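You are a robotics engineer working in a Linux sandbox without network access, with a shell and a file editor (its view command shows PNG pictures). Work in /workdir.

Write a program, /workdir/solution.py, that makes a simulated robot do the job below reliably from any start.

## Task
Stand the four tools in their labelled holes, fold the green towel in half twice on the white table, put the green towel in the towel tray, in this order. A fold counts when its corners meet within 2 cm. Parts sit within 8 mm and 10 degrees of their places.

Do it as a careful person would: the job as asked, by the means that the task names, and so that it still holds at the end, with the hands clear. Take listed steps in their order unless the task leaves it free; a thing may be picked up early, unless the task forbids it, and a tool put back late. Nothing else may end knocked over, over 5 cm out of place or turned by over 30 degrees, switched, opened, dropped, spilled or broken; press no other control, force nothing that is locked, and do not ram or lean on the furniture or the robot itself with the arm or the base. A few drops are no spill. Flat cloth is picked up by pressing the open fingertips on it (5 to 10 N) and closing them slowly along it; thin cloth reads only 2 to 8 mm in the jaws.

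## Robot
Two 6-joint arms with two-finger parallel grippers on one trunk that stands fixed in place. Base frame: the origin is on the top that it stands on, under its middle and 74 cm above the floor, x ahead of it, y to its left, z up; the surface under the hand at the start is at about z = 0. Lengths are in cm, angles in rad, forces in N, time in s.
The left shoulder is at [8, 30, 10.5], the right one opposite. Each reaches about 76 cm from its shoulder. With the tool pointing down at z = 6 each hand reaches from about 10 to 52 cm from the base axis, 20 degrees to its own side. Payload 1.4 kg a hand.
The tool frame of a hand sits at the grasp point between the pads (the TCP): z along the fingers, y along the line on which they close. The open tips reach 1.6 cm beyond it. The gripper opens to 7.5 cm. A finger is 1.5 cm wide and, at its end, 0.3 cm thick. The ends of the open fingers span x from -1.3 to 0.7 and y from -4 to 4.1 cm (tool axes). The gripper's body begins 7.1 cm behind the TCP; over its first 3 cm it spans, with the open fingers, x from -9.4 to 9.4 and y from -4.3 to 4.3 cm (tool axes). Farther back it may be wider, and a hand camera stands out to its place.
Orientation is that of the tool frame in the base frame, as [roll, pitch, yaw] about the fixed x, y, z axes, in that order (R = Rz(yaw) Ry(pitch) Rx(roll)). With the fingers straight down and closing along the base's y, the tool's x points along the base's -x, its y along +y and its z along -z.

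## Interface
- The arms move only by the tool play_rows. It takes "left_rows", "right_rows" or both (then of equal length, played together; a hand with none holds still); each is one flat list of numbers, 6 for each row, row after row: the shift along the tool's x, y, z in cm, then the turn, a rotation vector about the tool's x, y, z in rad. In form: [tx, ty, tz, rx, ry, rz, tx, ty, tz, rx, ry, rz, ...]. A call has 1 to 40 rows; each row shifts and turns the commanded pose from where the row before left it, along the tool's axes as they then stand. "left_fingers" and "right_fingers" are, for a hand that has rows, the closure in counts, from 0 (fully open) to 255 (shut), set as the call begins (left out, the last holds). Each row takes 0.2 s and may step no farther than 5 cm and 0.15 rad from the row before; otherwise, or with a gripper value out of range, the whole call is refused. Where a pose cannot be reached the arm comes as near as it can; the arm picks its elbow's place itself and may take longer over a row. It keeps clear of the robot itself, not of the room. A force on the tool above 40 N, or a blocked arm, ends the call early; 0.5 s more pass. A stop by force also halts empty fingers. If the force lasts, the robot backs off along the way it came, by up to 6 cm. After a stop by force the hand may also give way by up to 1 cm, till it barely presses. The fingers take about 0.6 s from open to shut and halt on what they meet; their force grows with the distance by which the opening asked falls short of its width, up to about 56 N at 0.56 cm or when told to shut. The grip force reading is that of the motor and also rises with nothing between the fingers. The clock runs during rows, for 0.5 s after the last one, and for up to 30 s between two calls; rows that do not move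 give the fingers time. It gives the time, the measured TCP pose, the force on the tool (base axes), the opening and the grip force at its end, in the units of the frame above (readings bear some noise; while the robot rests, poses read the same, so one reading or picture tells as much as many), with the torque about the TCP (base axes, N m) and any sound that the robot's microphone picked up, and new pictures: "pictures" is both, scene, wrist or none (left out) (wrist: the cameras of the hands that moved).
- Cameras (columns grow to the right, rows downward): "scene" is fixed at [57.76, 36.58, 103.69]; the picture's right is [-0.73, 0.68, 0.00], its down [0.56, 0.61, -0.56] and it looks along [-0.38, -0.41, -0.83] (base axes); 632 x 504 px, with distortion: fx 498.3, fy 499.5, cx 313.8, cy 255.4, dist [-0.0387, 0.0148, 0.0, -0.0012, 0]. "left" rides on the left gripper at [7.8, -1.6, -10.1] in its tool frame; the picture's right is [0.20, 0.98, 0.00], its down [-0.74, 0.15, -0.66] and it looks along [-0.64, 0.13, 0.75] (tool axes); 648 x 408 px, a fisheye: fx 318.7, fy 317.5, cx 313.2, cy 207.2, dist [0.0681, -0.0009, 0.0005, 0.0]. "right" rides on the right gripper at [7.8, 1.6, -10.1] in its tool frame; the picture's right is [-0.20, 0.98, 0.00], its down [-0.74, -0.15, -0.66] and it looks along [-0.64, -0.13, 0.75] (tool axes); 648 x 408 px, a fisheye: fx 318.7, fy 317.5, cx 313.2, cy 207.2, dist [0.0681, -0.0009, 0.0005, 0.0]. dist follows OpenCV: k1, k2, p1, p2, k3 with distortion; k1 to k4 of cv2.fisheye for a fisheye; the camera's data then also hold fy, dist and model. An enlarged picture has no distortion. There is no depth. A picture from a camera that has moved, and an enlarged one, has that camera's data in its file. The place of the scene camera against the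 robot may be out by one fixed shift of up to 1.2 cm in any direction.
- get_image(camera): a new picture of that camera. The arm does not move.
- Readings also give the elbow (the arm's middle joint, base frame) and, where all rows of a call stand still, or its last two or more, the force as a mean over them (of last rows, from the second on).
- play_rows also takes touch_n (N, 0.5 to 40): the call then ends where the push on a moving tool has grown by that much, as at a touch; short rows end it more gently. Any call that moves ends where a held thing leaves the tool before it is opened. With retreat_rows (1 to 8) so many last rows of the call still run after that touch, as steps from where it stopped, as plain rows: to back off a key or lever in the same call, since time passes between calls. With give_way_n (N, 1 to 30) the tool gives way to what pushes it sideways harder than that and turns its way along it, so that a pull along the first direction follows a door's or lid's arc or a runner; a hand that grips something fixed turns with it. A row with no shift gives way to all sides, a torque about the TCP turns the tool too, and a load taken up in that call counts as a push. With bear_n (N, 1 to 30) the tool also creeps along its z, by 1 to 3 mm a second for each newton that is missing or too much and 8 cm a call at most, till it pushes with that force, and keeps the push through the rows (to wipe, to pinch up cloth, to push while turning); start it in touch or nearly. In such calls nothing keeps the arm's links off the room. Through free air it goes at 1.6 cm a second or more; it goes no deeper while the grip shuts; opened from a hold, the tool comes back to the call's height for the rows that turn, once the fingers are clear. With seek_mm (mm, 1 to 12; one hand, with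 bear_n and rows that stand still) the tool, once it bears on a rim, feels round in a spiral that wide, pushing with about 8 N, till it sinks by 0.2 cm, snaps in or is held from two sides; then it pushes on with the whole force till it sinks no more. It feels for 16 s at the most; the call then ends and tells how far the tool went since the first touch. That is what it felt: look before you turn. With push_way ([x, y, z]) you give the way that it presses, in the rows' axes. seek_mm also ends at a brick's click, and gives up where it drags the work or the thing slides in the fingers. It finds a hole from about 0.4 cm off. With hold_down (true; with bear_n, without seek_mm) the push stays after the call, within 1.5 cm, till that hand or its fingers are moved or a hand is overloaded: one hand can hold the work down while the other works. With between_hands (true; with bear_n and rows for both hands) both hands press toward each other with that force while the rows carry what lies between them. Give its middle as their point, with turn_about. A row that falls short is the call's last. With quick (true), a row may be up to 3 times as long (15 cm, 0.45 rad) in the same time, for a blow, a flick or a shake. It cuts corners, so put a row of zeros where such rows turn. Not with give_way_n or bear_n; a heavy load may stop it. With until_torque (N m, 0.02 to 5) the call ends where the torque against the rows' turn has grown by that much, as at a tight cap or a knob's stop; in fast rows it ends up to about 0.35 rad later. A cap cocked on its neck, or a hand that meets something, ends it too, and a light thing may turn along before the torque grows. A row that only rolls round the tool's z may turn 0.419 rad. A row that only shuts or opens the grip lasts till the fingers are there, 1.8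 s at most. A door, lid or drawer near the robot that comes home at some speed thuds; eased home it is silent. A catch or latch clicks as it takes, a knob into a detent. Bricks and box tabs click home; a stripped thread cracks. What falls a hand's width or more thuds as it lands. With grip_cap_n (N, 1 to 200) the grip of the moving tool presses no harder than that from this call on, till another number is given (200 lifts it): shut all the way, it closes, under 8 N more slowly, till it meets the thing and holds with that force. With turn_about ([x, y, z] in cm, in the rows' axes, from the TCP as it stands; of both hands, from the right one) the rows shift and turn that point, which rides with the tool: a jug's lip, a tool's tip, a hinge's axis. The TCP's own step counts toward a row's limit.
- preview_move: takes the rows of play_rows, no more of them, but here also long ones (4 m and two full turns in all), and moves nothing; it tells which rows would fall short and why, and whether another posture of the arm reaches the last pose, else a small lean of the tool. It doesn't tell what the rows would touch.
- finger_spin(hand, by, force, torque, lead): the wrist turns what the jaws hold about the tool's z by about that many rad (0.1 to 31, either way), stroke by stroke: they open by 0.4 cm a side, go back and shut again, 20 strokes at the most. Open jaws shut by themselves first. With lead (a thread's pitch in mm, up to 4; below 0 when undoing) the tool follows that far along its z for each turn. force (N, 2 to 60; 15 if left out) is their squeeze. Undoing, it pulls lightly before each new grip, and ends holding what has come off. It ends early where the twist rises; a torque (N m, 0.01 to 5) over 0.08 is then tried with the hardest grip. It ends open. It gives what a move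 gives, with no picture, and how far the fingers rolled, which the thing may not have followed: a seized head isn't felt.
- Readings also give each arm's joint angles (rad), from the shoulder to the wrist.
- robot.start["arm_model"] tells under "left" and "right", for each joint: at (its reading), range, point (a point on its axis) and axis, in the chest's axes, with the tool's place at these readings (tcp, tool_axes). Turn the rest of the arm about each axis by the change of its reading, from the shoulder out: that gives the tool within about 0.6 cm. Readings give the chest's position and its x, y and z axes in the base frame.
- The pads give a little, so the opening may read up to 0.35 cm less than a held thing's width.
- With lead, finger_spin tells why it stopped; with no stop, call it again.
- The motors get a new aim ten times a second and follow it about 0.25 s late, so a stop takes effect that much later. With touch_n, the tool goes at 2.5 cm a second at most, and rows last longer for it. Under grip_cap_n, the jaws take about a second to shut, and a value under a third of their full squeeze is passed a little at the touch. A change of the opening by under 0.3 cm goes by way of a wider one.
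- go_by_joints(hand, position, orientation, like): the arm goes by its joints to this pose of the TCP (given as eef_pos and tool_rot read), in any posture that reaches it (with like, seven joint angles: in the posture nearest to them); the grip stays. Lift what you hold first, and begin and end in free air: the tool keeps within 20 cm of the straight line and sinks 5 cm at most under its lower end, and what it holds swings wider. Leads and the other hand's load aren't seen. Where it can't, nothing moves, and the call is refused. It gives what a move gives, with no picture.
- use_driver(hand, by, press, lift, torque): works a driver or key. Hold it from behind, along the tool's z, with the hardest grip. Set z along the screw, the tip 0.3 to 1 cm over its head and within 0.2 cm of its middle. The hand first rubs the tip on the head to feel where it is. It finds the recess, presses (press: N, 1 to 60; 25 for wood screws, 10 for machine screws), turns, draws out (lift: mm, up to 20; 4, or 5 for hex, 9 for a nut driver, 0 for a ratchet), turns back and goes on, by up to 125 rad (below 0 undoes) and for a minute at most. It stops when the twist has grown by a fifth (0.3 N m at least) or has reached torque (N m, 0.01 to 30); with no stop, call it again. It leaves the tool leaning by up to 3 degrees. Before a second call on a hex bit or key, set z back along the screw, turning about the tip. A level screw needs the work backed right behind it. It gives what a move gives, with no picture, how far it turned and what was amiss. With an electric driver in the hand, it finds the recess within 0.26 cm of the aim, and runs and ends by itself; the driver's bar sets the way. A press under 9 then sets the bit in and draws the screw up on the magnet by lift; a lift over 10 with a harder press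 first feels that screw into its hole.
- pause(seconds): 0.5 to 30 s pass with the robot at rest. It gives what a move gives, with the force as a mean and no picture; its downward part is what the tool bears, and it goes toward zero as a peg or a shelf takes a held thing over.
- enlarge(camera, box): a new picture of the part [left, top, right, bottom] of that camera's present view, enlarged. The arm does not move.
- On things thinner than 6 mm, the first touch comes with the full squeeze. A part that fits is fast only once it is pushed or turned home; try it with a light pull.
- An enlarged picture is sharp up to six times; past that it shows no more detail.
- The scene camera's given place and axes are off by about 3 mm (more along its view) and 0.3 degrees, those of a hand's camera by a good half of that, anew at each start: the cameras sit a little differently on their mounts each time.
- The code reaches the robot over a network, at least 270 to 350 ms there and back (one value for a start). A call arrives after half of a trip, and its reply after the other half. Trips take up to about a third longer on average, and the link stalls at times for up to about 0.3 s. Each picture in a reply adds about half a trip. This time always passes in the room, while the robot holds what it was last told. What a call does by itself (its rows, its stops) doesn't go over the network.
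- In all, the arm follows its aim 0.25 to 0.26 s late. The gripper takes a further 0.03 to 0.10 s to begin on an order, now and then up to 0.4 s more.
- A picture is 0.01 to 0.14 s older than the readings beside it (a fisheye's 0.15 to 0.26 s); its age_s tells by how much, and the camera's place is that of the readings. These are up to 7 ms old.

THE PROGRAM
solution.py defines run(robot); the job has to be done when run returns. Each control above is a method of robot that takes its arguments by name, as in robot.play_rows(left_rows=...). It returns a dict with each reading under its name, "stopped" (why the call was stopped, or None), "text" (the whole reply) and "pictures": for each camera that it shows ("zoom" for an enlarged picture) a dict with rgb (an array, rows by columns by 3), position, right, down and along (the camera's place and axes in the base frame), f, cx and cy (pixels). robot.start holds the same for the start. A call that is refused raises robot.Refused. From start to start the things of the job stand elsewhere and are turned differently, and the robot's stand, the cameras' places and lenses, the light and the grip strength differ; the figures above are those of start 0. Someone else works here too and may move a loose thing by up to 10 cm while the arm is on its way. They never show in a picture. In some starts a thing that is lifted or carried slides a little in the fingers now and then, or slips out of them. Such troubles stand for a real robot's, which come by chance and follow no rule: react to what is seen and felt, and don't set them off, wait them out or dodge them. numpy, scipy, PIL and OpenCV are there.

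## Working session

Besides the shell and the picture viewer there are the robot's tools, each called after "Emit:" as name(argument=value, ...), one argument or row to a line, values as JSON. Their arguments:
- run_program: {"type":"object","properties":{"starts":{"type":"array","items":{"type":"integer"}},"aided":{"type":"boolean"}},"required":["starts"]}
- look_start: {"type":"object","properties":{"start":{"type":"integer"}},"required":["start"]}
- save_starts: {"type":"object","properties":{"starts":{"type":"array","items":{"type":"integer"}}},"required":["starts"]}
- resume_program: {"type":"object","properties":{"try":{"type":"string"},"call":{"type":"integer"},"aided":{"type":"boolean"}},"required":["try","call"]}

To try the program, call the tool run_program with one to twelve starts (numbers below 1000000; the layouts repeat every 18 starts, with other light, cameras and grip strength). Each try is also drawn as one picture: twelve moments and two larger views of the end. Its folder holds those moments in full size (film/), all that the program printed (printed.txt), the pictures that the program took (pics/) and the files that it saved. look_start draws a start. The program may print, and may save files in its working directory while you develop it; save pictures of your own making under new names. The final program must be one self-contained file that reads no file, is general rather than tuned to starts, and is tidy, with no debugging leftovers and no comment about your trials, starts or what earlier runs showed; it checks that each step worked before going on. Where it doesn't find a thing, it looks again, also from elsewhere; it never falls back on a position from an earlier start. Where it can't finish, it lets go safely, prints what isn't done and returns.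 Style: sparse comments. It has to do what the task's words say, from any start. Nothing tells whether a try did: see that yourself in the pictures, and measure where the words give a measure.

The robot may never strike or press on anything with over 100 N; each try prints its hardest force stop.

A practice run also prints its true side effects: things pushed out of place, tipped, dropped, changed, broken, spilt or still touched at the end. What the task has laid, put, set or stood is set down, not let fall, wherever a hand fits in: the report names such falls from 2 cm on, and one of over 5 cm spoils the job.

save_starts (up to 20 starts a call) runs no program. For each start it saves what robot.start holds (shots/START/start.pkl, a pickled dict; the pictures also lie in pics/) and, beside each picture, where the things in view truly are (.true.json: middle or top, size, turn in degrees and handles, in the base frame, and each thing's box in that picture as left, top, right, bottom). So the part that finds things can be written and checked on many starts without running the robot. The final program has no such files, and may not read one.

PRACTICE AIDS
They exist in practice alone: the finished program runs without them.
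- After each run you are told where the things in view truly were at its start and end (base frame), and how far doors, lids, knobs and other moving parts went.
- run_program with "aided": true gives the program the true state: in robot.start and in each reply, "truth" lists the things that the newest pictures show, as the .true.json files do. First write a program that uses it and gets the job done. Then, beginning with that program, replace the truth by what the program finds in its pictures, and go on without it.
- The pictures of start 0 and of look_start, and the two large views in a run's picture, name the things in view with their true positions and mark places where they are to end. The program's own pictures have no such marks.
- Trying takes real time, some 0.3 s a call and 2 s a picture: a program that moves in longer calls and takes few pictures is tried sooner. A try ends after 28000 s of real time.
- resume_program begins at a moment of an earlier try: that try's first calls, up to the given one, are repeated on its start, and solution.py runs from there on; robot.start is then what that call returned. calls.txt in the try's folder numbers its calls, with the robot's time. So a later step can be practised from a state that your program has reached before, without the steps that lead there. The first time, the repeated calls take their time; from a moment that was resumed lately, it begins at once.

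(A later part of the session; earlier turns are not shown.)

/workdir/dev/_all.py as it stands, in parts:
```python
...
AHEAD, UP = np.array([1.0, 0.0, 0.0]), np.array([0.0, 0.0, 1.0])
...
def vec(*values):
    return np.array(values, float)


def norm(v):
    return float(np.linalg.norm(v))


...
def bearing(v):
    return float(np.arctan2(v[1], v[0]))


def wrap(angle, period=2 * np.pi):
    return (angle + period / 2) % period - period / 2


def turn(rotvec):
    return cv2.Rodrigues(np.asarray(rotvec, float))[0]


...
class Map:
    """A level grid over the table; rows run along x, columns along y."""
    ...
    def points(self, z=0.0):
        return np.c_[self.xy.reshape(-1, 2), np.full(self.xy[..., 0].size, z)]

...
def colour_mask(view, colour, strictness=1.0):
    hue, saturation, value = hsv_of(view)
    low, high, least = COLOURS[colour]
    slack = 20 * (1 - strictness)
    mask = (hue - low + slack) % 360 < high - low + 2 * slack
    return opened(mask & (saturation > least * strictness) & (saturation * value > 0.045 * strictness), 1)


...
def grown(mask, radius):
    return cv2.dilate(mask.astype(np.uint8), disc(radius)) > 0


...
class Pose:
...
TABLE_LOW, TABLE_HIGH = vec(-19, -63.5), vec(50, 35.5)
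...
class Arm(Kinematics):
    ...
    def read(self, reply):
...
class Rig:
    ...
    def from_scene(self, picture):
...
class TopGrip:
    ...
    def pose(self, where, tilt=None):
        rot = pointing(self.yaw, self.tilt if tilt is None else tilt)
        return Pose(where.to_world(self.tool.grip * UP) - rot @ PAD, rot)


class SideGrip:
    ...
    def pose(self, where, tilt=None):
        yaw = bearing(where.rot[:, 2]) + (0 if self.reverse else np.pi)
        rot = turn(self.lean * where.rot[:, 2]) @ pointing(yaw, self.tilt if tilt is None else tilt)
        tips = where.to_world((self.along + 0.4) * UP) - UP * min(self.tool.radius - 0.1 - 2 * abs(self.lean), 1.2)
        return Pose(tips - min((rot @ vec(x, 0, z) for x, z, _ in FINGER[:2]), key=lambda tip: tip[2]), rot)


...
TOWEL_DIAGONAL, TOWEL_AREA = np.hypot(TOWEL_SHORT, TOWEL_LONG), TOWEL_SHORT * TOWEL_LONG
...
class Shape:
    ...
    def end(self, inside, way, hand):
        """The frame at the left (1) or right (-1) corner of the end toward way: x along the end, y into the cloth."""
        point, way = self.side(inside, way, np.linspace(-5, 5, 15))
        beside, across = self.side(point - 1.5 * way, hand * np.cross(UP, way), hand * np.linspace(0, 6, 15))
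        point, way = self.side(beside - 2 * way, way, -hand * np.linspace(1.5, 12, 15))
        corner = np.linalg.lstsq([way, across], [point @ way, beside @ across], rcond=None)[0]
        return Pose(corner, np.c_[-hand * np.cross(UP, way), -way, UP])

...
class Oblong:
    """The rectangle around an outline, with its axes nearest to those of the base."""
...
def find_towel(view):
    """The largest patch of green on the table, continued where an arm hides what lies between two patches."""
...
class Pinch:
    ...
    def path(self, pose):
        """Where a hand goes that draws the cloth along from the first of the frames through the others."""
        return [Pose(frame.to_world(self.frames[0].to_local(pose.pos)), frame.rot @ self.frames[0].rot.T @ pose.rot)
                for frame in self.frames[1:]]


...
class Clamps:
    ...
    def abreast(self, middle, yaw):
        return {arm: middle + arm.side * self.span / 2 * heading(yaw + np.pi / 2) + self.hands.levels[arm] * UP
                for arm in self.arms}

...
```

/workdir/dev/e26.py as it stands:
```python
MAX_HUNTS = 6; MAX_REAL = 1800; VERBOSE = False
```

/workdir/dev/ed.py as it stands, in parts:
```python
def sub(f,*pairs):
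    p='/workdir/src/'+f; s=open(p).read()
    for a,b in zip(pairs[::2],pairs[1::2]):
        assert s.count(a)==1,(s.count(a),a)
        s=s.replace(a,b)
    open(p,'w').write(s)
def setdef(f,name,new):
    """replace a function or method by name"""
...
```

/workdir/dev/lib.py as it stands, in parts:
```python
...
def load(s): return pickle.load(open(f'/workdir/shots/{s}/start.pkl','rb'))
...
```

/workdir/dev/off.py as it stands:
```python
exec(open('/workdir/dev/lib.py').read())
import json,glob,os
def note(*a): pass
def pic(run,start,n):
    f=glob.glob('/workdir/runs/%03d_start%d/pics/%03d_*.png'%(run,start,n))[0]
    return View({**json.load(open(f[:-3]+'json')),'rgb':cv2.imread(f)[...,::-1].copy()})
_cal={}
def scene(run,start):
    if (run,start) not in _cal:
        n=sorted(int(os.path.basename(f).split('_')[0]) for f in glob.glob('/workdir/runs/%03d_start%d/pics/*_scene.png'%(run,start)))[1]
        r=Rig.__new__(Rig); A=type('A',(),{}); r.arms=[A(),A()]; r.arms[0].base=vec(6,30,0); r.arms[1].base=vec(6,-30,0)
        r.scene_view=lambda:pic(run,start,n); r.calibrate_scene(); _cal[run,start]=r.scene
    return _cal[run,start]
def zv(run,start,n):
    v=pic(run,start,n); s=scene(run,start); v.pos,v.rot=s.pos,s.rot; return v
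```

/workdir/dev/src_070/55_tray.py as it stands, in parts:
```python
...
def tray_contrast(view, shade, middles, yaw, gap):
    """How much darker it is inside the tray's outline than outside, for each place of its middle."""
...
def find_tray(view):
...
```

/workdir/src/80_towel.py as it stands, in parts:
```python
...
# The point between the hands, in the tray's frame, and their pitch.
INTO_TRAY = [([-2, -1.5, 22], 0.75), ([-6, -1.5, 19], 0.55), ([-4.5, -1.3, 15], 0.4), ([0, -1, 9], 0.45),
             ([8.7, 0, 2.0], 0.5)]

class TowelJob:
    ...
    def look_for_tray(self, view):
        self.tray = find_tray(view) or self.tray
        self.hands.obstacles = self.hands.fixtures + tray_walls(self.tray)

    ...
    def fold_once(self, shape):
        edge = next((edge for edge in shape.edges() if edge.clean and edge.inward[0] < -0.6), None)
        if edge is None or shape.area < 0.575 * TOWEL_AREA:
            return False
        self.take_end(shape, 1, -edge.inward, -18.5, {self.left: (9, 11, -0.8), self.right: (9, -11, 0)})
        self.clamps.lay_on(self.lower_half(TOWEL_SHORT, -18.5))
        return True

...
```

```bash
cd /workdir && cat dev/t4.py; cat dev/t1.py; cat dev/t5.py; ls runs | tail -14; cat dev/pm.py
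```

```text
import sys; sys.argv=['x','y']
exec(open('/workdir/dev/t2.py').read())
exec(open('/workdir/dev/off.py').read().split('\n',1)[1])
for lev in (-1.2,0,1.2):
  for op in (.3,.6):
    for a in rig.arms: a.opening=op
    print(lev,op,[len(test([28.8+dx,22.7+dy],yaw,9,lev)) for dx,dy,yaw in ((0,0,0),(-2,0,0),(-4,0,0),(2,0,0),(0,2,0),(0,4,0),(0,-2,0),(0,0,.3),(0,0,-.3),(-2,2,0))])
print(test([24.8,24.7],0,9,0)[:1])
import inspect
src=open('/workdir/src/55_tray.py').read().replace('if scores.max() > 0.38 else None',', scores.max()'); exec(src)
for s,ns in ((109,(346,366,382,402,428,1209,1234)),(103,(370,392,420)),(101,(353,379))):
  for n in ns:
    f=glob.glob('/workdir/runs/070_start%d/pics/%03d_scene.png'%(s,n))
    if not f: print(s,n,'none', sorted(os.path.basename(f) for f in glob.glob('/workdir/runs/070_start%d/pics/*_scene.png'%s))[-5:]); continue
    f=f[0]; rig.scene=scene(70,s); out=[]
    for m in ([44.8,-6,21.5],[44.8,-7.5,21.5],[45.5,-6,22.5],[44,-5,21]) if n in (428,1234,420,379) else [None]:
        if m:
            for a in rig.arms: a.pose=Cl.pose(a,Cl.abreast(vec(*m),0)[a],0.8)
        v=rig.from_scene({**json.load(open(f[:-3]+'json')),'rgb':cv2.imread(f)[...,::-1].copy()})
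        if not m: v.blind[:]=False
        t,sc=find_tray(v); out.append((t.pos[:2].round(1).tolist(),round(np.degrees(bearing(t.rot[:,0]))),round(float(sc),2)))
    print(s,n,out)
exec(open('/workdir/dev/off.py').read())
np.set_printoptions(precision=1,suppress=True)
for s,ns in {101:[323],102:[381],103:[358],104:[308,312],105:[401],106:[381,386],107:[537],108:[371],109:[334,1177],110:[341,346,350,707],111:[329],112:[290]}.items():
    for n in ns:
        sh=find_towel(zv(70,s,n)); l,r=(sh.end(vec(38,-6,0),AHEAD,h).pos for h in (1,-1))
        print(s,n,l[:2],r[:2],'w %.1f'%norm(l-r),sh.depth(np.array([l,r])),scene(70,s).pos)
exec(open('/workdir/dev/off.py').read())
import re
for s,n in ((107,268),(107,477),(109,270),(109,741),(109,1115),(110,275),(110,643),(101,261),(102,315),(103,259),(104,240),(105,266),(106,317),(108,309),(111,262),(112,226),(110,363),(110,720),(107,549),(109,1189),(107,318),(107,351)):
    sh=find_towel(zv(70,s,n)); o=Oblong(sh); print(s,n,round(sh.area),o.size[:2],round(o.fill,3))
A=[]
for f in glob.glob('runs/06[4-9]_*/notes.txt'):
    L=open(f).read().split('\n'); area=None
    for i,l in enumerate(L):
        m=re.match(r'\[\d+ \d+s\] (\d+) \[',l)
        if m: area=int(m.group(1))
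        if '== fold_once' in l and i+1<len(L) and '] end' in L[i+1]: A.append(area)
print(sorted(A))
069_start93
069_start99
070_start101
070_start102
070_start103
070_start104
070_start105
070_start106
070_start107
070_start108
070_start109
070_start110
070_start111
070_start112
# pm.py cols size [full|crop] run_start n... : montage from the pics folder (file numbers; negative = from the end among zooms)
import sys,cv2,numpy as np,glob,os
cols,size=int(sys.argv[1]),int(sys.argv[2]); ims=[]; full=False
for a in sys.argv[3:]:
    if a=='full': full=True; continue
    if a=='crop': full=False; continue
    if '_' in a:
        run,start=map(int,a.split('_')); P={int(os.path.basename(f).split('_')[0]):f for f in glob.glob('/workdir/runs/%03d_start%d/pics/*.png'%(run,start))}; continue
    if a[0] in 'zrls': n=sorted(k for k in P if os.path.basename(P[k]).split('_')[1][0]==a[0])[int(a[1:])]
    else: n=max(k for k in P if k<=int(a))
    im=cv2.imread(P[n]); h=cv2.cvtColor(im,cv2.COLOR_BGR2HSV)
    m=cv2.morphologyEx(((h[...,0]>38)&(h[...,0]<70)&(h[...,1]>80)&(h[...,2]>25)).astype(np.uint8),cv2.MORPH_OPEN,np.ones((9,9)))
    if m.any():
        k,lab,st,_=cv2.connectedComponentsWithStats(cv2.dilate(m,np.ones((15,15)))); m=(lab==1+np.argmax(st[1:,4])).astype(np.uint8)
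    x,y,w,hh=cv2.boundingRect(m) if m.any() and not full else (20,20,im.shape[1]-40,im.shape[0]-40)
    W=max(w+40,int((hh+40)*4/3)); s=size/W
    o=cv2.warpAffine(cv2.GaussianBlur(im,(0,0),0.45/s) if s<0.8 else im,np.float32([[s,0,size/2-s*(x+w/2)],[0,s,size*3/8-s*(y+hh/2)]]),(size,size*3//4),flags=cv2.INTER_CUBIC)
    cv2.putText(o,'%d:%d'%(start,n),(4,14),0,0.45,(0,0,255),1); ims.append(o)
while len(ims)%cols: ims.append(np.zeros_like(ims[0]))
cv2.imwrite('/workdir/v/m.png',np.vstack([np.hstack(ims[i:i+cols]) for i in range(0,len(ims),cols)]))
```

```bash
cd /workdir && cat src/30_rig.py | sed -n 1,170p
```

```text
class Arm(Kinematics):
    def __init__(self, name, start):
        super().__init__(start["arm_model"][name])
        self.name = name
        self.read(start)

    def read(self, reply):
        if self.name + "_eef_pos" not in reply:
            return
        rot = Rotation.from_euler("xyz", reply[self.name + "_tool_rot"]).as_matrix()
        self.pose = Pose(reply[self.name + "_eef_pos"], rot)
        self.joints = self.from_reading(reply[self.name + "_joint angles"])
        self.force = np.array(reply.get(self.name + "_mean force", reply[self.name + "_ft_force"]), float)
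        self.torque = np.array(reply[self.name + "_torque"], float)
        self.opening = reply[self.name + "_gripper_width"]


class Rig:
    """The robot, with moves given as poses in the base frame."""

    def __init__(self, robot):
        self.robot = robot
        self.left, self.right = Arm("left", robot.start), Arm("right", robot.start)
        self.arms = (self.left, self.right)
        self.scene = View(robot.start["pictures"]["scene"])

    def call(self, control, **arguments):
        try:
            reply = getattr(self.robot, control)(**arguments)
        except self.robot.Refused as refusal:
            raise Failed(refusal) from refusal
        for arm in self.arms:
            arm.read(reply)
        return reply

    def move(self, paths, step=3.0, swing=0.13, jaws=None, rest=0, **options):
        """Plays one list of poses for each moving arm, at most step cm and swing rad a row."""
        poses = {arm: [arm.pose] for arm in paths}
        for goals in zip(*paths.values()):
            legs = [(poses[arm], poses[arm][-1], goal) for arm, goal in zip(paths, goals)]
            count = int(max(max(norm(b.pos - a.pos) / step, a.angle_to(b) / swing) for _, a, b in legs)) + 1
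            for track, a, b in legs:
                track.extend(a.toward(b, (i + 1) / count) for i in range(count))
        rows = {arm: [[*a.to_local(b.pos), *rotvec(a.rot.T @ b.rot)] for a, b in zip(track, track[1:])]
                + [[0.0] * 6] * rest for arm, track in poses.items()}
        for first in range(0, len(next(iter(rows.values()))), 40):
            for arm in paths:
                options[arm.name + "_rows"] = np.round(rows[arm][first:first + 40], 5).ravel().tolist()
                if jaws is not None:
                    opening = jaws[arm] if isinstance(jaws, dict) else jaws
                    options[arm.name + "_fingers"] = int(round(255 * (1 - opening / FULL_OPENING)))
            reply = self.call("play_rows", **options)
            if reply["stopped"]:
                break
        return reply

    def go(self, arm, *poses, **options):
        return self.move({arm: poses}, **options)

    def lift(self, arms, height, **options):
        paths = {arm: [arm.eased(arm.pose.raised(part * height)) or arm.pose for part in (0.5, 1)] for arm in arms}
        self.move(paths, **options)

    def settle(self, goals, within=0.08, tries=3):
        """Takes up the lag of the soft joints."""
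        for _ in range(tries):
            if max(norm(arm.pose.pos - goal.pos) for arm, goal in goals.items()) > within:
                self.move({arm: [goal] for arm, goal in goals.items()})

    def travel(self, space, goal, **options):
        for _ in range(2):
            reply = self.go(space.arm, *space.route(goal), **options)
            if reply["stopped"]:
                raise Failed(reply["stopped"].split(";")[0])
            if norm(space.arm.pose.pos - goal.pos) < 1.5:
                return
        raise Failed(f"the {space.arm.name} hand did not arrive")

    def hides(self, arm, pose, points):
        """The share of the points that the arm would hide from the scene camera."""
        centres, radii = all_balls(arm, pose)
        return np.mean([(from_segment(centres, point, self.scene.pos) - radii).min() < 1.5 for point in points])

    def stand_aside(self, arm, points, obstacles=(), always=False):
        """Folds the arm up over its base if that shows the scene camera more of the points."""
        space = Space(arm, obstacles, arm.opening)
        folded = [Pose(arm.base + 15 * heading(yaw) + 18 * UP, pointing(yaw, 0.33)) for yaw in np.linspace(-2, 2, 21)]
        poses = [arm.pose] * (not always) + [pose for pose in folded if space.room(pose) > 2
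                                             and not (always and abs(pose.pos[1]) < abs(arm.base[1]) - 1)]
        goal = min(poses, key=lambda pose: self.hides(arm, pose, points) + 0.0003 * norm(pose.pos - arm.pose.pos),
                   default=arm.pose)
        if norm(goal.pos - arm.pose.pos) > 1.5:
            self.travel(space, goal, step=4.0)

    def hand_view(self, arm):
        view = View(self.call("get_image", camera=arm.name)["pictures"][arm.name])
        view.blind = grown(hand_outline(view, arm), 5)
        return view

    def look_around(self, arm, obstacles):
        """The hand's pictures from several places over the table."""
        for yaw, reach in ((-0.6, 22), (-1.1, 18), (0.1, 24), (0.9, 24), (-0.4, 33), (-1.7, 18)):
            lookout = Pose(arm.base + reach * heading(yaw) + 22 * UP, pointing(yaw, 0.4))
            with suppress(Failed):
                if on_table(lookout.pos):
                    self.travel(Space(arm, obstacles), lookout, jaws=FULL_OPENING, rest=1)
                    yield self.hand_view(arm)

    def scene_view(self):
        return self.from_scene(self.call("get_image", camera="scene")["pictures"]["scene"])

    def zoom(self, points):
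        """An enlarged scene picture that holds these points."""
        pixels = np.clip(self.scene.project(points), 0, self.scene.size - 1)
        box = [*np.floor(pixels.min(0)), *np.ceil(pixels.max(0))]
        return self.from_scene(self.call("enlarge", camera="scene", box=[int(v) for v in box])["pictures"]["zoom"])

    def from_scene(self, picture):
        view = View(picture)
        view.pos, view.rot = self.scene.pos, self.scene.rot
        hidden = np.zeros(view.blind.shape, np.uint8)
        for arm in self.arms:
            hidden |= grown(hand_outline(view, arm), view.scale(arm.pose.pos))
            for centre, radius in zip(*all_balls(arm, arm.pose)):
                pixel = np.clip(view.project(centre), -9000, 9000).astype(int)
                cv2.circle(hidden, pixel.tolist(), int((radius + 1) * view.scale(centre)), 1, -1)
        view.blind = hidden > 0
        return view

    def calibrate_scene(self):
        """Corrects the scene camera's place by the arms' drilled base plates."""
        view = self.scene_view()
        sightings = [(arm.base, plate_pixel(view, arm.base)) for arm in self.arms]
        pos, rot = view.pos, view.rot

        def errors(x):
            view.pos, view.rot = pos + 0.7 * x[:3], turn(0.004 * x[3:]) @ rot
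            return np.concatenate([x] + [(view.project(base) - seen) / 0.4 for base, seen in sightings
                                         if seen is not None])
        errors(least_squares(errors, np.zeros(6)).x)
        note("scene shift", view.pos - pos, [s is not None for _, s in sightings])
        self.scene = view


def hand_outline(view, arm):
    parts = [finger_points(arm.opening, 1), finger_points(arm.opening, -1), PALM]
    return np.any([view.covered_by(arm.pose.to_world(part)) for part in parts], 0)


def plate_pixel(view, base):
    def band(image):
        image = image.astype(np.float32)
        return cv2.GaussianBlur(image, (0, 0), 1.5) - cv2.GaussianBlur(image, (0, 0), 4)

    area, slack = Map(base - [8, 14.5, 0], base + [8, 14.5, 0], 0.1), 30
    x, y = np.moveaxis(abs(area.xy - base[:2]), -1, 0)
    light = (x > 3.5) | (y > 10) | (np.hypot(x - 2, abs(y - 7) - 2) < 0.3)
    pattern = (band(light) * (y > 4.3))[slack:-slack, slack:-slack]
    inside = shrunk(area.picture(view, image=np.ones(view.rgb.shape[:2], np.uint8)), 8)
    seen = np.clip(band(np.log(area.picture(view).mean(2) + 10)), -0.2, 0.2) * inside
    _, score, _, (column, row) = cv2.minMaxLoc(cv2.matchTemplate(seen, pattern, cv2.TM_CCORR) / (pattern ** 2).sum())
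    return view.project(base + vec(row - slack, column - slack, 0) * area.cell) if score > 0.15 else None
```

```bash
cd /workdir && cat > dev/t6.py <<'E'
import sys; sys.argv=['x','y']
exec(open('/workdir/dev/t2.py').read())
exec(open('/workdir/dev/off.py').read().split('\n',1)[1])
src=open('/workdir/dev/src_070/55_tray.py').read().replace('if scores.max() > 0.38 else None',', scores.max(), shade'); exec(src)
for s in range(101,113):
    ns=sorted(int(os.path.basename(f).split('_')[0]) for f in glob.glob('/workdir/runs/070_start%d/pics/*_scene.png'%s))[-3:]
    rig.scene=scene(70,s); Cl.span=9; H.levels={a:0 for a in rig.arms}; out=[]
    for i,n in enumerate(ns):
        f=glob.glob('/workdir/runs/070_start%d/pics/%03d_scene.png'%(s,n))[0]
        for m in ([44.8,-6,21.5],[44,-7.5,21]) if i==1 else [None]:
            if m:
                for a in rig.arms: a.pose=Cl.pose(a,Cl.abreast(vec(*m),0)[a],0.8)
            v=rig.from_scene({**json.load(open(f[:-3]+'json')),'rgb':cv2.imread(f)[...,::-1].copy()})
            if not m: v.blind[:]=False
            t,sc,shade=find_tray(v)
            if i==0: known=t
            out.append((n,t.pos[:2].round(1).tolist(),round(np.degrees(bearing(t.rot[:,0]))),round(float(sc),2),round(float(tray_contrast(v,shade,known.pos[None],bearing(known.rot[:,0]),0.3)[0]),2)))
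    print(s,*out)
E
python3 dev/t6.py
```

```text
101 (353, [27.1, 21.8], 6, 0.71, 0.71) (379, [27.1, 21.8], 6, 0.47, 0.47) (379, [27.1, 21.9], 6, 0.5, 0.48) (389, [27.5, 21.2], 6, 0.72, 0.36)
102 (413, [29.1, 18.9], 14, 0.7, 0.7) (439, [29.0, 18.8], 14, 0.63, 0.63) (439, [29.0, 18.8], 14, 0.65, 0.65) (449, [29.1, 18.9], 14, 0.71, 0.71)
103 (418, [27.1, 22.9], -1, 0.53, 0.53) (428, [25.0, 25.4], 89, 0.26, 0.39) (428, [25.0, 25.4], 89, 0.26, 0.39) (430, [25.0, 25.4], 89, 0.28, 0.39)
104 (411, [32.8, 19.5], 18, 0.64, 0.64) (437, [32.6, 20.1], 17, 0.32, 0.3) (437, [32.7, 20.0], 17, 0.32, 0.31) (447, [32.8, 19.6], 18, 0.64, 0.64)
105 (431, [26.5, 19.2], -4, 0.76, 0.76) (457, [26.5, 19.1], -5, 0.39, 0.38) (457, [26.5, 19.2], -4, 0.36, 0.36) (467, [26.5, 19.2], -4, 0.76, 0.76)
106 (450, [33.4, 17.9], -11, 0.72, 0.72) (476, [33.4, 18.1], -12, 0.5, 0.48) (476, [33.4, 18.0], -12, 0.52, 0.52) (486, [33.4, 17.9], -11, 0.72, 0.72)
107 (566, [27.1, 19.1], 8, 0.69, 0.69) (591, [27.1, 19.1], 8, 0.66, 0.66) (591, [27.1, 19.1], 8, 0.66, 0.66) (601, [27.4, 18.8], 8, 0.7, 0.52)
108 (401, [28.4, 19.5], 6, 0.67, 0.67) (427, [28.4, 19.6], 6, 0.36, 0.33) (427, [28.4, 19.4], 6, 0.34, 0.32) (437, [28.5, 19.4], 6, 0.68, 0.66)
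109 (1209, [28.9, 22.2], 2, 0.68, 0.68) (1234, [28.9, 22.2], 2, 0.34, 0.34) (1234, [31.2, 21.5], -88, 0.4, 0.33) (1244, [29.2, 21.5], 2, 0.72, 0.32)
110 (736, [31.0, 20.9], -4, 0.75, 0.75) (761, [31.0, 20.9], -4, 0.7, 0.7) (761, [31.0, 20.9], -4, 0.71, 0.71) (771, [31.0, 20.9], -4, 0.75, 0.75)
111 (393, [28.2, 20.8], -6, 0.56, 0.56) (419, [28.1, 20.7], -7, 0.66, 0.66) (419, [28.1, 20.7], -7, 0.66, 0.66) (429, [28.2, 20.8], -6, 0.58, 0.58)
112 (317, [30.1, 15.9], -3, 0.78, 0.78) (343, [30.0, 15.7], -1, 0.48, 0.48) (343, [30.1, 15.8], -2, 0.46, 0.45) (353, [30.1, 15.9], -3, 0.78, 0.78)
```

```bash
cd /workdir && cat > dev/p1.py <<'E'
exec(open('/workdir/dev/ed.py').read())
setdef('55_tray.py','find_tray','''
def fit_tray(view, shade, middles, yaws):
    for gap in (1.0, 0.5, 0.3):
        scores = np.array([tray_contrast(view, shade, middles, yaw, gap) for yaw in yaws])
        turned, placed = np.unravel_index(np.argmax(scores), scores.shape)
        middle, yaw = middles[placed], yaws[turned]
        middles, yaws = Map(middle - gap, middle + gap, gap / 5).points(), yaw + gap * np.linspace(-0.08, 0.08, 9)
    return Pose(middle, turn(UP * wrap(yaw, np.pi))), scores.max()


def find_tray(view, known=None):
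    """The tray's frame. It is taken to be about where it was unless another place fits clearly better."""
    shade = np.log(cv2.GaussianBlur(view.rgb.mean(2).astype(np.float32), (0, 0), 0.7) + 6)
    shade[view.blind | grown(colour_mask(view, "green"), 2)] = np.nan
    anywhere, quarter = Map(TABLE_LOW + 9, TABLE_HIGH - 6, 1.2).points(), np.arange(-0.8, 0.8, 0.08)
    tray, score = max((fit_tray(view, shade, anywhere, yaw + quarter) for yaw in (0, 1.6)), key=lambda fit: fit[1])
    if known:
        nearby, nearby_score = fit_tray(view, shade, known.pos[None], [bearing(known.rot[:, 0])])
        if nearby_score > score - 0.15:
            tray, score = nearby, nearby_score
    return tray if score > 0.38 else known
''')
sub('80_towel.py','self.tray = find_tray(view) or self.tray','self.tray = find_tray(view, self.tray)',
'''INTO_TRAY = [([-2, -1.5, 22], 0.75), ([-6, -1.5, 19], 0.55), ([-4.5, -1.3, 15], 0.4), ([0, -1, 9], 0.45),
             ([8.7, 0, 2.0], 0.5)]''','''INTO_TRAY = [([-3.5, -1.5, 22], 0.75), ([-7.7, -1.5, 19], 0.55), ([-6, -1.3, 15], 0.4), ([-1.2, -1, 9], 0.45),
             ([8, 0, 2], 0.5)]''',
'shape.area < 0.575 * TOWEL_AREA','shape.area < 0.6 * TOWEL_AREA')
E
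python3 dev/p1.py; head -30 dev/lib.py; head -20 dev/dry2.py; time python3 dev/t2.py
```

```text
import glob,pickle,json,os,sys
_src=''.join(open(f).read() for f in sorted(glob.glob('/workdir/src/*.py')))
exec(compile(_src,'/workdir/dev/_all.py','exec'))
open('/workdir/dev/_all.py','w').write(_src)
np.set_printoptions(precision=2,suppress=True,linewidth=200)
def load(s): return pickle.load(open(f'/workdir/shots/{s}/start.pkl','rb'))
def truth(s,cam='scene'): return {t['name']:t for t in json.load(open(f'/workdir/shots/{s}/pics/000_{cam}.true.json'))['things']}
def pic(path):
    d=json.load(open(path[:-4]+'.json')); d['rgb']=cv2.imread(path)[:,:,::-1].copy(); return d
def save(name,rgb): cv2.imwrite('/workdir/v/'+name+'.png',rgb[:,:,::-1] if rgb.ndim==3 else rgb)
def tile(ims,cols):
    ims=[i if i.ndim==3 else np.dstack([i]*3) for i in ims]
    h=max(i.shape[0] for i in ims); w=max(i.shape[1] for i in ims)
    ims=[cv2.copyMakeBorder(i,0,h-i.shape[0],0,w-i.shape[1],0) for i in ims]
    while len(ims)%cols: ims.append(np.zeros_like(ims[0]))
    return np.vstack([np.hstack(ims[i:i+cols]) for i in range(0,len(ims),cols)])
def poly(im,px,col=(255,0,0),closed=True,th=1):
    cv2.polylines(im,[np.round(np.clip(px,-3000,3000)*16).astype(np.int32)],closed,col,th,cv2.LINE_AA,4)
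def note(*a): print(*a)
def rundir(k): return glob.glob('/workdir/runs/%03d_*'%k)[0] if isinstance(k,int) else '/workdir/runs/%03d_start%d'%k
def readlog(k,decode=True):
    out=[]
    with open(rundir(k)+'/log.pkl','rb') as f:
        while True:
            try: e=pickle.load(f)
            except Exception: break
            if decode:
                for p in e[3]['pictures'].values(): p['rgb']=cv2.imdecode(p['rgb'],1)
            out.append(e)
    return out
exec(open('/workdir/dev/dry.py').read().split('for s in map')[0])
dev_look=lambda *a: 0; show=lambda s:0
def where():
    f=sys._getframe(); n=[]
    while f: n.append(f.f_code.co_name); f=f.f_back
    return '<'.join([x for x in n[4:] if x not in('go','travel','<module>','attempt')][:2])
def setup(s):
    global F,rig,J,H
    d=load(s); F=Fake(d); rig=Rig(F); J=TowelJob(rig); H=J.hands; H.fixtures=RACK_DEV
    t=truth(s)["tray"]; J.tray=Pose(at(t["top"],0),turn(UP*wrap(np.radians(t["yaw"]-90),np.pi))); J.look_for_tray(rig.scene)
    H.check_hold=lambda:0; H.offset=lambda a,s,c,e=np.zeros(3): e
    def feel(arm,way): rig.go(arm,arm.pose.moved(way*(1.4 if way[2] else tip_of(arm)[0]-51)))
    J.clamps.feel=feel
    rim=J.tray.to_world(QUADRANTS*at(TRAY_HALF,0)+2.3*UP); walls_=[rod(a,b,0.2) for a,b in zip(rim,np.roll(rim,1,0))]; play=F.play_rows
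    def pr(**k):
        n=len(k.get('left_rows',k.get('right_rows')))
        for i in range(0,n,6):
            r=play(**{a:(b[i:i+6] if a.endswith('_rows') else b) for a,b in k.items()})
            for a in F.arms.values():
                if a.name+'_rows' in k and a.pose.pos[2]<14 and a.pose.pos[1]>-10:
0 [28.4, 19.9] 0.1 [0, 0, 0, 0, 0, 0, 0, 0, 0, 0, 0, 0] 
1 [28.8, 22.7] 0.03 [0, 0, 0, 0, 0, 0, 0, 0, 0, 0, 0, 0] 
2 [31.0, 21.3] -0.05 [0, 0, 0, 0, 0, 0, 0, 0, 0, 0, 0, 0] 
3 [28.2, 20.7] -0.12 [0, 0, 0, 0, 0, 0, 0, 0, 0, 0, 0, 0] 
4 [30.0, 16.4] -0.05 [0, 0, 0, 0, 0, 0, 0, 0, 0, 0, 0, 0] 
5 [32.7, 21.3] 0.12 [0, 0, 0, 0, 0, 0, 0, 0, 0, 0, 0, 0] 
6 [32.5, 20.6] 0.07 [0, 0, 0, 0, 0, 0, 0, 0, 0, 0, 0, 0] 
7 [27.2, 21.5] 0.12 [0, 0, 0, 0, 0, 0, 0, 0, 0, 0, 0, 0] 
8 [33.0, 21.9] 0.07 [0, 0, 0, 0, 0, 0, 0, 0, 0, 0, 0, 0] 
9 [33.7, 18.7] -0.17 [0, 0, 0, 0, 0, 0, 0, 0, 0, 0, 0, 0] 
10 [31.5, 18.1] -0.12 [0, 0, 0, 0, 0, 0, 0, 0, 0, 0, 0, 0] 
11 [27.2, 22.0] 0.1 [0, 0, 0, 0, 0, 0, 0, 0, 0, 0, 0, 0] 
12 [29.1, 18.9] 0.24 [0, 0, 0, 0, 0, 0, 0, 0, 0, 0, 0, 0] 
13 [27.1, 22.9] -0.03 [0, 0, 0, 0, 0, 0, 0, 0, 0, 0, 0, 0] 
14 [32.7, 19.7] 0.31 [0, 0, 0, 0, 0, 0, 0, 0, 0, 0, 0, 0] 
15 [26.6, 19.6] -0.09 [0, 0, 0, 0, 0, 0, 0, 0, 0, 0, 0, 0] 
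16 [33.5, 18.3] -0.19 [0, 0, 0, 0, 0, 0, 0, 0, 0, 0, 0, 0] 
17 [27.1, 19.1] 0.14 [0, 0, 0, 0, 0, 0, 0, 0, 0, 0, 0, 0] 
real	0m16.022s
user	0m15.948s
sys	0m0.128s
```

```bash
cd /workdir && grep -h -n "lower\|tray?\|strip?\|pack?" runs/069_start99/notes.txt | cut -c1-260; grep -n "def cdiff" -A12 dev/e26.py dev/*.py | head -40; grep -n "def spread4" -A10 dev/*.py | head -14
```

```text
10:[21 43s] lowered 3.26 [ 1.9 -0.7  0.4] 1.73 ([15.4, -43.8, 4.1], 1, 0.4)
18:[40 82s] lowered 2.995 [-1.  1.  0.] 2.54 ([15.5, -48.2, 5.0], 1, 0.4)
26:[59 122s] lowered 0.399 [-0.5  1.7 -1.1] 3.4 ([15.3, -52.6, 9.5], 3, 3.5)
28:[64 132s] lowered 3.252 [ 0.1  0.3 -0.6] 3.4 ([15.3, -53.0, 6.3], 4, 0.3)
37:[84 179s] lowered 3.23 [ 2.3 -0.6  0.6] 1.24 ([15.2, -39.5, 6.9], 6, 0.4)
84:[196 452s] lower [([45.7 ,  0.85,  0.  ]), ([ 45.7 , -38.16,   0.  ])] -0.178 [-0.4  -0.33]
91:[208 482s] strip? [15.01 40.22  0.  ] 0.969 (([ 0.3,  0.2, -0.2]), ([-0.8,  0.1, -0.3]), ([-0.1, 39.1, -0.3]), 'max 39.2 39.2')
119:[301 697s] lower [([48.5 ,  1.31,  0.  ]), ([ 47.92, -13.29,   0.  ])] -0.651 [-0.06 -0.16]
126:[313 729s] pack? [19.9  15.23  0.  ] 0.986 rel [[-0.0, -0.1, -0.3], [-0.0, 0.2, -0.1], [0.2, 0.2, 0.0], [-0.1, -0.2, 0.3]] max 0.6 0.7
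147:[367 862s] tray? [11.56  9.17] [19.75 15.5   0.  ] 0.976 rel [[0.3, -0.1, -0.3], [0.0, 0.3, -0.1], [-0.1, -0.0, -0.0], [-0.2, -0.1, 0.5]] max 0.5 0.9
dev/log.py:48:def cdiff():
dev/log.py-49-    if not towel_truth(): return ['']
dev/log.py-50-    c = np.array(towel_truth()[0]); return c[1] - c[0], c[2] - c[3], c[3] - c[0], 'max %.1f %.1f' % (cdist(c[:, :2], c[:, :2]).max(), cdist(c, c).max())
dev/log.py-51-COLLECT = False; EXACT = [False]; STOP_AT = None; MAX_HUNTS = 99
dev/log.py-52-class Stop(BaseException): pass
dev/log.py-53-def dev_pics(rig, arms, what):
dev/log.py-54-    if COLLECT and EXACT[0]:
dev/log.py-55-        for a in arms: rig.hand_view(a)
dev/log.py-56-        note('pics', what, [tip_of(a) for a in arms], towel_truth())
dev/log.py-57-        if what == 'shut': EXACT[0] = False
dev/log.py-58-def dev_hover(H, pinches, way, d):
dev/log.py-59-    EXACT[0] = True
dev/log.py-60-    if not COLLECT: return
dev/log.py:72:def spread4():
dev/log.py-73-    if not towel_truth(): return ['']
dev/log.py-74-    c = np.array(towel_truth()[0]); return 'rel', (c - c.mean(0)).round(1).tolist(), 'max %.1f %.1f' % (cdist(c[:, :2], c[:, :2]).max(), cdist(c, c).max())
dev/log.py-75-_note = note
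dev/log.py-76-def note(*a):
dev/log.py-77-    import io, contextlib
dev/log.py-78-    b = io.StringIO()
dev/log.py-79-    with contextlib.redirect_stdout(b): _note(*a)
dev/log.py-80-    import re
dev/log.py-81-    print(re.sub(r'(\d\.\d{3})\d+', r'\1', b.getvalue().replace('np.float64', '').replace('array', '').rstrip()))
dev/log.py-82-def C(): return np.array(towel_truth()[0])
```

```bash
cd /workdir && cat > dev/t7.py <<'E'
import glob,re,numpy as np
num=lambda s:[float(x) for x in re.findall(r'-?\d+\.?\d*',s)]
rows=[]
for f in sorted(glob.glob('runs/06[0-9]_*/notes.txt')):
    L=[l.split('] ',1)[1] for l in open(f).read().split('\n') if '] ' in l]
    low=[];strip=None;l1=None
    for l in L:
        if l.startswith('lower ['): low.append(num(l))
        if l.startswith('strip?'):
            n=num(l); strip=n; l1=low; low=[]
        if l.startswith('pack?') and low and strip and len(strip)>9:
            n=num(l); w=[round(np.hypot(a[0]-a[3],a[1]-a[4]),1) for a in low]
            rows.append((w[-1],f[5:8]+'_'+f[14:16],'n1',len(l1),l1 and round(l1[-1][6],1),'strip %.1f %.2f'%(min(strip[:2]),strip[3]),strip[4:6],strip[7:9],'w',w,'ask',[round(a[6],1) for a in low],'pack',n[:2],n[3],n[-1])); low=[]
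rows.sort(key=lambda r:r[0])
print(len(rows))
for r in rows[:4]+rows[-22:]: print(*r[1:])
print([ (r[1],r[3],r[4]) for r in rows if r[3]>1], [(r[1],r[9],r[11]) for r in rows if len(r[9])>1])
A=np.array([r[6]+r[7] for r in rows]); print(np.median(A,0),A.std(0))
print(np.percentile([r[0] for r in rows],[5,25,50,75,90,95]))
print([(r[1],r[0],r[-1]) for r in rows if r[-1]>1.6])
E
python3 dev/t7.py
```

```text
Traceback (most recent call last):
  File "/workdir/dev/t7.py", line 13, in <module>
    rows.append((w[-1],f[5:8]+'_'+f[14:16],'n1',len(l1),l1 and round(l1[-1][6],1),'strip %.1f %.2f'%(min(strip[:2]),strip[3]),strip[4:6],strip[7:9],'w',w,'ask',[round(a[6],1) for a in low],'pack',n[:2],n[3],n[-1])); low=[]
                                                                                                                                                                       ~^^^
IndexError: list index out of range
```

```bash
cd /workdir && sed -i "s/06\[0-9\]_/06[2-9]_/; s/if l.startswith('lower \[')/if l.startswith('lower [') and len(num(l))>6/" dev/t7.py && python3 dev/t7.py | sed 's/np.float64//g'
```

```text
14
069_10 n1 1 -0.7 strip 14.7 0.98 [-0.2, 0.2] [0.0, -0.4] w [(14.4)] ask [-1.6] pack [19.73, 15.19] 0.979 1.0
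069_99 n1 1 -0.2 strip 15.0 0.97 [0.3, 0.2] [-0.8, 0.1] w [(14.6)] ask [-0.7] pack [19.9, 15.23] 0.986 0.7
068_80 n1 5 1.4 strip 15.1 0.99 [0.7, 0.2] [0.6, 0.1] w [(14.7)] ask [0.0] pack [20.41, 14.87] 1.004 0.5
069_86 n1 1 -0.8 strip 15.0 0.98 [0.2, -0.1] [0.1, 0.0] w [(14.7)] ask [-1.4] pack [20.33, 15.08] 0.986 0.8
069_10 n1 1 -0.7 strip 14.7 0.98 [-0.2, 0.2] [0.0, -0.4] w [(14.4)] ask [-1.6] pack [19.73, 15.19] 0.979 1.0
069_99 n1 1 -0.2 strip 15.0 0.97 [0.3, 0.2] [-0.8, 0.1] w [(14.6)] ask [-0.7] pack [19.9, 15.23] 0.986 0.7
068_80 n1 5 1.4 strip 15.1 0.99 [0.7, 0.2] [0.6, 0.1] w [(14.7)] ask [0.0] pack [20.41, 14.87] 1.004 0.5
069_86 n1 1 -0.8 strip 15.0 0.98 [0.2, -0.1] [0.1, 0.0] w [(14.7)] ask [-1.4] pack [20.33, 15.08] 0.986 0.8
069_88 n1 1 -1.9 strip 15.2 0.97 [0.8, 0.1] [-0.7, 0.7] w [(14.7)] ask [-0.2] pack [20.1, 15.15] 0.995 1.5
069_84 n1 1 1.5 strip 14.8 0.99 [-0.1, -0.4] [0.0, 0.1] w [(14.7), (14.7), (14.8)] ask [3.9, 3.5, 3.6] pack [20.25, 15.04] 0.98 0.8
069_87 n1 1 0.0 strip 14.7 0.97 [0.1, -1.3] [0.1, 0.4] w [(14.8)] ask [-0.3] pack [19.8, 15.8] 0.97 1.1
069_91 n1 1 1.4 strip 14.9 0.99 [0.0, -0.1] [0.5, -0.4] w [(14.8)] ask [-1.4] pack [20.2, 15.0] 0.99 1.1
069_92 n1 3 -2.3 strip 15.3 0.96 [0.1, -0.3] [-0.3, 0.5] w [(14.8), (14.8), (14.8)] ask [-3.7, -3.8, -3.3] pack [20.91, 15.72] 0.964 1.3
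069_93 n1 1 -0.3 strip 14.9 0.98 [0.2, -0.2] [-0.4, -0.1] w [(14.8)] ask [0.5] pack [19.6, 15.2] 1.01 1.2
068_76 n1 1 0.6 strip 14.8 1.00 [-0.1, -0.1] [-0.3, 0.1] w [(14.9)] ask [0.8] pack [20.05, 15.26] 0.984 0.9
068_79 n1 1 1.6 strip 14.9 0.99 [0.4, 0.0] [-0.5, 0.6] w [(14.9)] ask [-1.1] pack [20.6, 15.4] 0.984 1.9
069_89 n1 1 0.1 strip 14.9 0.98 [-0.3, -0.8] [0.5, -0.4] w [(14.9)] ask [-1.8] pack [19.74, 15.44] 0.989 0.9
068_82 n1 3 1.5 strip 15.0 1.00 [0.4, 0.1] [0.1, 0.4] w [(18.3), (18.8)] ask [2.4, 4.6] pack [21.42, 17.92] 0.917 11.0
[('068_80', 5, 1.4), ('069_92', 3, -2.3), ('068_82', 3, 1.5)] [('069_84', [(14.7), (14.7), (14.8)], [3.9, 3.5, 3.6]), ('069_92', [(14.8), (14.8), (14.8)], [-3.7, -3.8, -3.3]), ('068_82', [(18.3), (18.8)], [2.4, 4.6])]
[ 0.15 -0.1   0.    0.1 ] [0.30978926 0.40914296 0.4245646  0.35290341]
[14.53  14.7   14.8   14.875 14.9   16.265]
[('068_79', (14.9), 1.9), ('068_82', (18.8), 11.0)]
```

```bash
cd /workdir && cat > dev/t8.py <<'E'
import glob,re,numpy as np
np.set_printoptions(precision=2,suppress=True)
num=lambda s:[float(x) for x in re.findall(r'-?\d+\.?\d*',s)]
for run in range(62,70):
  rows=[]
  for f in sorted(glob.glob('runs/%03d_*/notes.txt'%run)):
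    L=[l.split('] ',1)[1] for l in open(f).read().split('\n') if '] ' in l]; fresh=False
    for l in L:
        if l.startswith('lower ['): fresh=True
        if l.startswith('strip?') and fresh:
            n=num(l); fresh=False
            if len(n)>9 and max(map(abs,n[4:10]))<4:
                s=np.sign(n[6]+n[9]); rows.append((s*n[4],s*n[7],min(n[:2])))
        if l.startswith('pack?'): fresh=False
  if rows: print(run,np.mean(rows,0),[tuple(float(round(x,1)) for x in r) for r in rows])
E
python3 dev/t8.py
```

```text
67 [ 1.17  1.5  13.94] [(2.3, 2.9, 13.3), (1.5, 2.7, 13.6), (-0.3, -1.1, 14.9)]
68 [-0.28  0.04 14.98] [(0.2, 0.7, 15.0), (-0.1, -0.3, 14.8), (-0.4, 0.5, 14.9), (-0.7, -0.6, 15.1), (-0.4, -0.1, 15.0)]
69 [-0.21  0.22 14.94] [(-0.2, 0.0, 14.7), (-0.1, 0.0, 14.8), (-0.2, -0.1, 15.0), (0.1, 0.1, 14.7), (-0.8, 0.7, 15.2), (-0.3, 0.5, 14.9), (-0.0, -0.5, 14.9), (-0.1, 0.3, 15.3), (-0.2, 0.4, 14.9), (-0.3, 0.8, 15.0)]
```

```bash
cd /workdir && cat > dev/t9.py <<'E'
exec(open('/workdir/dev/off.py').read())
import re
num=lambda s:[float(x) for x in re.findall(r'-?\d+\.?\d*',s)]
def ends(sh):
    o=Oblong(sh); w=o.ahead if o.size[0]>o.size[1] else o.leftward
    return [round(float(norm(sh.end(sh.middle,k*w,1).pos-sh.end(sh.middle,k*w,-1).pos)),2) for k in (1,-1)],o.size[:2],round(o.fill,3)
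for s,n in ((107,268),(107,477),(109,270),(109,741),(109,1115),(110,275),(110,643),(101,261),(102,315),(103,259),(104,240),(105,266),(106,317),(108,309),(111,262),(112,226)):
    print(s,n,*ends(find_towel(zv(70,s,n))))
for f in sorted(glob.glob('runs/06[7-9]_*/notes.txt')):
    run,s=map(int,re.findall(r'\d+',f)); fresh=False
    for l in open(f):
        if '] lower [' in l: fresh=True
        if '] strip?' in l and fresh:
            n=num(l); fresh=False
            zs=[int(os.path.basename(g).split('_')[0]) for g in glob.glob(f[:-9]+'pics/*_zoom.png')]
            k=min(zs,key=lambda z:abs(z-n[0])); sg=np.sign(n[8]+n[11])
            print(run,s,k,*ends(find_towel(zv(run,s,k))),sg*n[6],sg*n[9],'y',n[13])
        if '] pack?' in l: fresh=False
E
python3 dev/t9.py
```

```text
107 268 [15.02, 15.37] [16.21 40.58] 0.952
107 477 [14.58, 15.16] [15.48 40.8 ] 0.951
109 270 [14.91, 14.65] [15.15 39.83] 0.981
109 741 [15.73, 14.69] [16.32 39.97] 0.968
109 1115 [14.62, 14.61] [15.27 40.  ] 0.98
110 275 [15.1, 15.72] [15.7  39.88] 0.978
110 643 [16.04, 15.3] [15.93 40.01] 0.963
101 261 [14.99, 14.84] [15.11 39.81] 0.978
102 315 [14.86, 14.64] [14.8  40.26] 0.985
103 259 [14.66, 14.69] [14.8 40.3] 0.985
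104 240 [14.82, 14.85] [14.96 40.19] 0.981
105 266 [14.95, 14.88] [15.11 40.13] 0.981
106 317 [14.4, 14.56] [15.21 39.85] 0.972
108 309 [14.81, 14.81] [15.22 40.06] 0.976
111 262 [14.35, 14.86] [14.92 40.89] 0.973
112 226 [15.07, 14.95] [15.07 40.23] 0.987
67 60 247 [12.39, 22.57] [21.94 42.57] 0.726 2.3 2.9 y 38.4
67 61 232 [13.1, 19.67] [19.54 42.33] 0.803 1.5 2.7 y 38.7
67 62 225 [14.63, 17.2] [17.18 40.84] 0.918 -1.7 -16.6 y -37.9
67 62 325 [26.88, 23.28] [23.19 43.01] 0.621 0.5 -2.6 y -35.2
67 68 224 [13.3, 18.16] [18.52 39.05] 0.874 1.8 -3.2 y 37.8
67 69 237 [13.0, 18.81] [20.   39.89] 0.885 0.0 -3.7 y 37.7
67 70 430 [15.92, 19.7] [19.4  39.47] 0.941 7.1 4.7 y -39.0
67 71 243 [16.4, 18.35] [18.15 41.86] 0.899 -0.3 -1.1 y -39.5
68 72 451 [19.86, 18.55] [20.06 39.77] 0.96 0.2 0.7 y 39.3
68 76 270 [13.31, 17.83] [18.71 39.33] 0.905 -0.1 -0.3 y -39.3
68 79 200 [2.24, 31.08] [29.68 39.19] 0.656 -0.4 0.5 y 39.0
68 80 536 [19.99, 18.63] [20.   39.59] 0.972 -0.7 -0.6 y -39.0
68 82 331 [20.88, 21.59] [21.41 39.44] 0.968 -0.4 -0.1 y 39.0
69 100 304 [25.41, 12.09] [24.05 38.84] 0.806 -0.2 0.0 y 39.4
69 84 208 [18.08, 19.73] [19.42 39.3 ] 0.984 -0.1 0.0 y -39.6
69 86 211 [20.07, 19.61] [21.  39.4] 0.979 -0.2 -0.1 y 39.2
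69 87 326 [16.47, 18.16] [18.82 40.45] 0.917 0.1 0.1 y -39.2
69 88 232 [19.18, 19.32] [19.6 39. ] 0.986 -0.8 0.7 y 38.9
69 89 226 [12.28, 18.66] [18.36 39.19] 0.841 -0.3 0.5 y -38.5
69 91 213 [18.48, 19.65] [19.69 39.6 ] 0.978 -0.0 -0.5 y 39.3
69 92 233 [21.24, 19.43] [21.59 39.59] 0.956 -0.1 0.3 y 38.8
69 93 235 [17.56, 19.33] [19.3  39.82] 0.962 -0.2 0.4 y 38.9
69 99 207 [18.23, 19.25] [19.4  39.56] 0.978 -0.3 0.8 y 39.1
```

```bash
cd /workdir && cat > dev/t10.py <<'E'
exec(open('/workdir/dev/t9.py').read().split('for s,n in')[0])
for s,a,b in ((107,268,320),(107,477,537),(109,270,334),(109,1115,1177),(110,275,341),(110,643,707),(101,261,323),(102,315,381),(103,259,358),(104,240,308),(105,266,401),(106,317,381),(108,309,371),(111,262,329),(112,226,290)):
    zs=sorted(int(os.path.basename(g).split('_')[0]) for g in glob.glob('runs/070_start%d/pics/*_zoom.png'%s))
    print(s,[(n,*ends(find_towel(zv(70,s,n)))[0]) for n in zs if a<=n<b])
E
python3 dev/t10.py; python3 dev/pm.py 3 520 70_109 1115 1130 1150 1177 1189 70_107 477 495 512 537
```

```text
107 [(268, 15.02, 15.37), (285, 15.18, 15.24), (318, 23.77, 22.5)]
107 [(477, 14.58, 15.16), (493, 14.68, 14.61), (510, 14.87, 14.67)]
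109 [(270, 14.91, 14.65), (289, 14.98, 14.74), (307, 14.89, 14.72)]
109 [(1115, 14.62, 14.61), (1133, 14.58, 14.57), (1151, 14.65, 15.05)]
110 [(275, 15.1, 15.72), (294, 14.65, 14.98), (314, 14.75, 15.01)]
110 [(643, 16.04, 15.3), (663, 14.73, 14.83), (681, 14.83, 14.76)]
101 [(261, 14.99, 14.84), (280, 14.71, 14.71), (295, 14.58, 14.66)]
102 [(315, 14.86, 14.64), (336, 14.43, 14.65), (354, 14.73, 14.62)]
103 [(259, 14.66, 14.69), (280, 14.58, 14.73), (297, 14.68, 14.64), (315, 14.55, 14.36), (331, 14.62, 14.5)]
104 [(240, 14.82, 14.85), (261, 15.11, 14.94), (280, 15.07, 14.75)]
105 [(266, 14.95, 14.88), (285, 14.85, 14.65), (301, 14.82, 14.67), (320, 14.63, 14.91), (340, 14.6, 14.85), (356, 14.67, 14.84), (374, 14.71, 14.7)]
106 [(317, 14.4, 14.56), (336, 14.65, 14.59), (354, 14.6, 14.42)]
108 [(309, 14.81, 14.81), (328, 14.72, 14.71), (344, 14.63, 14.75)]
111 [(262, 14.35, 14.86), (283, 14.28, 14.5), (302, 14.71, 14.59)]
112 [(226, 15.07, 14.95), (245, 14.93, 14.78), (262, 14.75, 14.92)]
```

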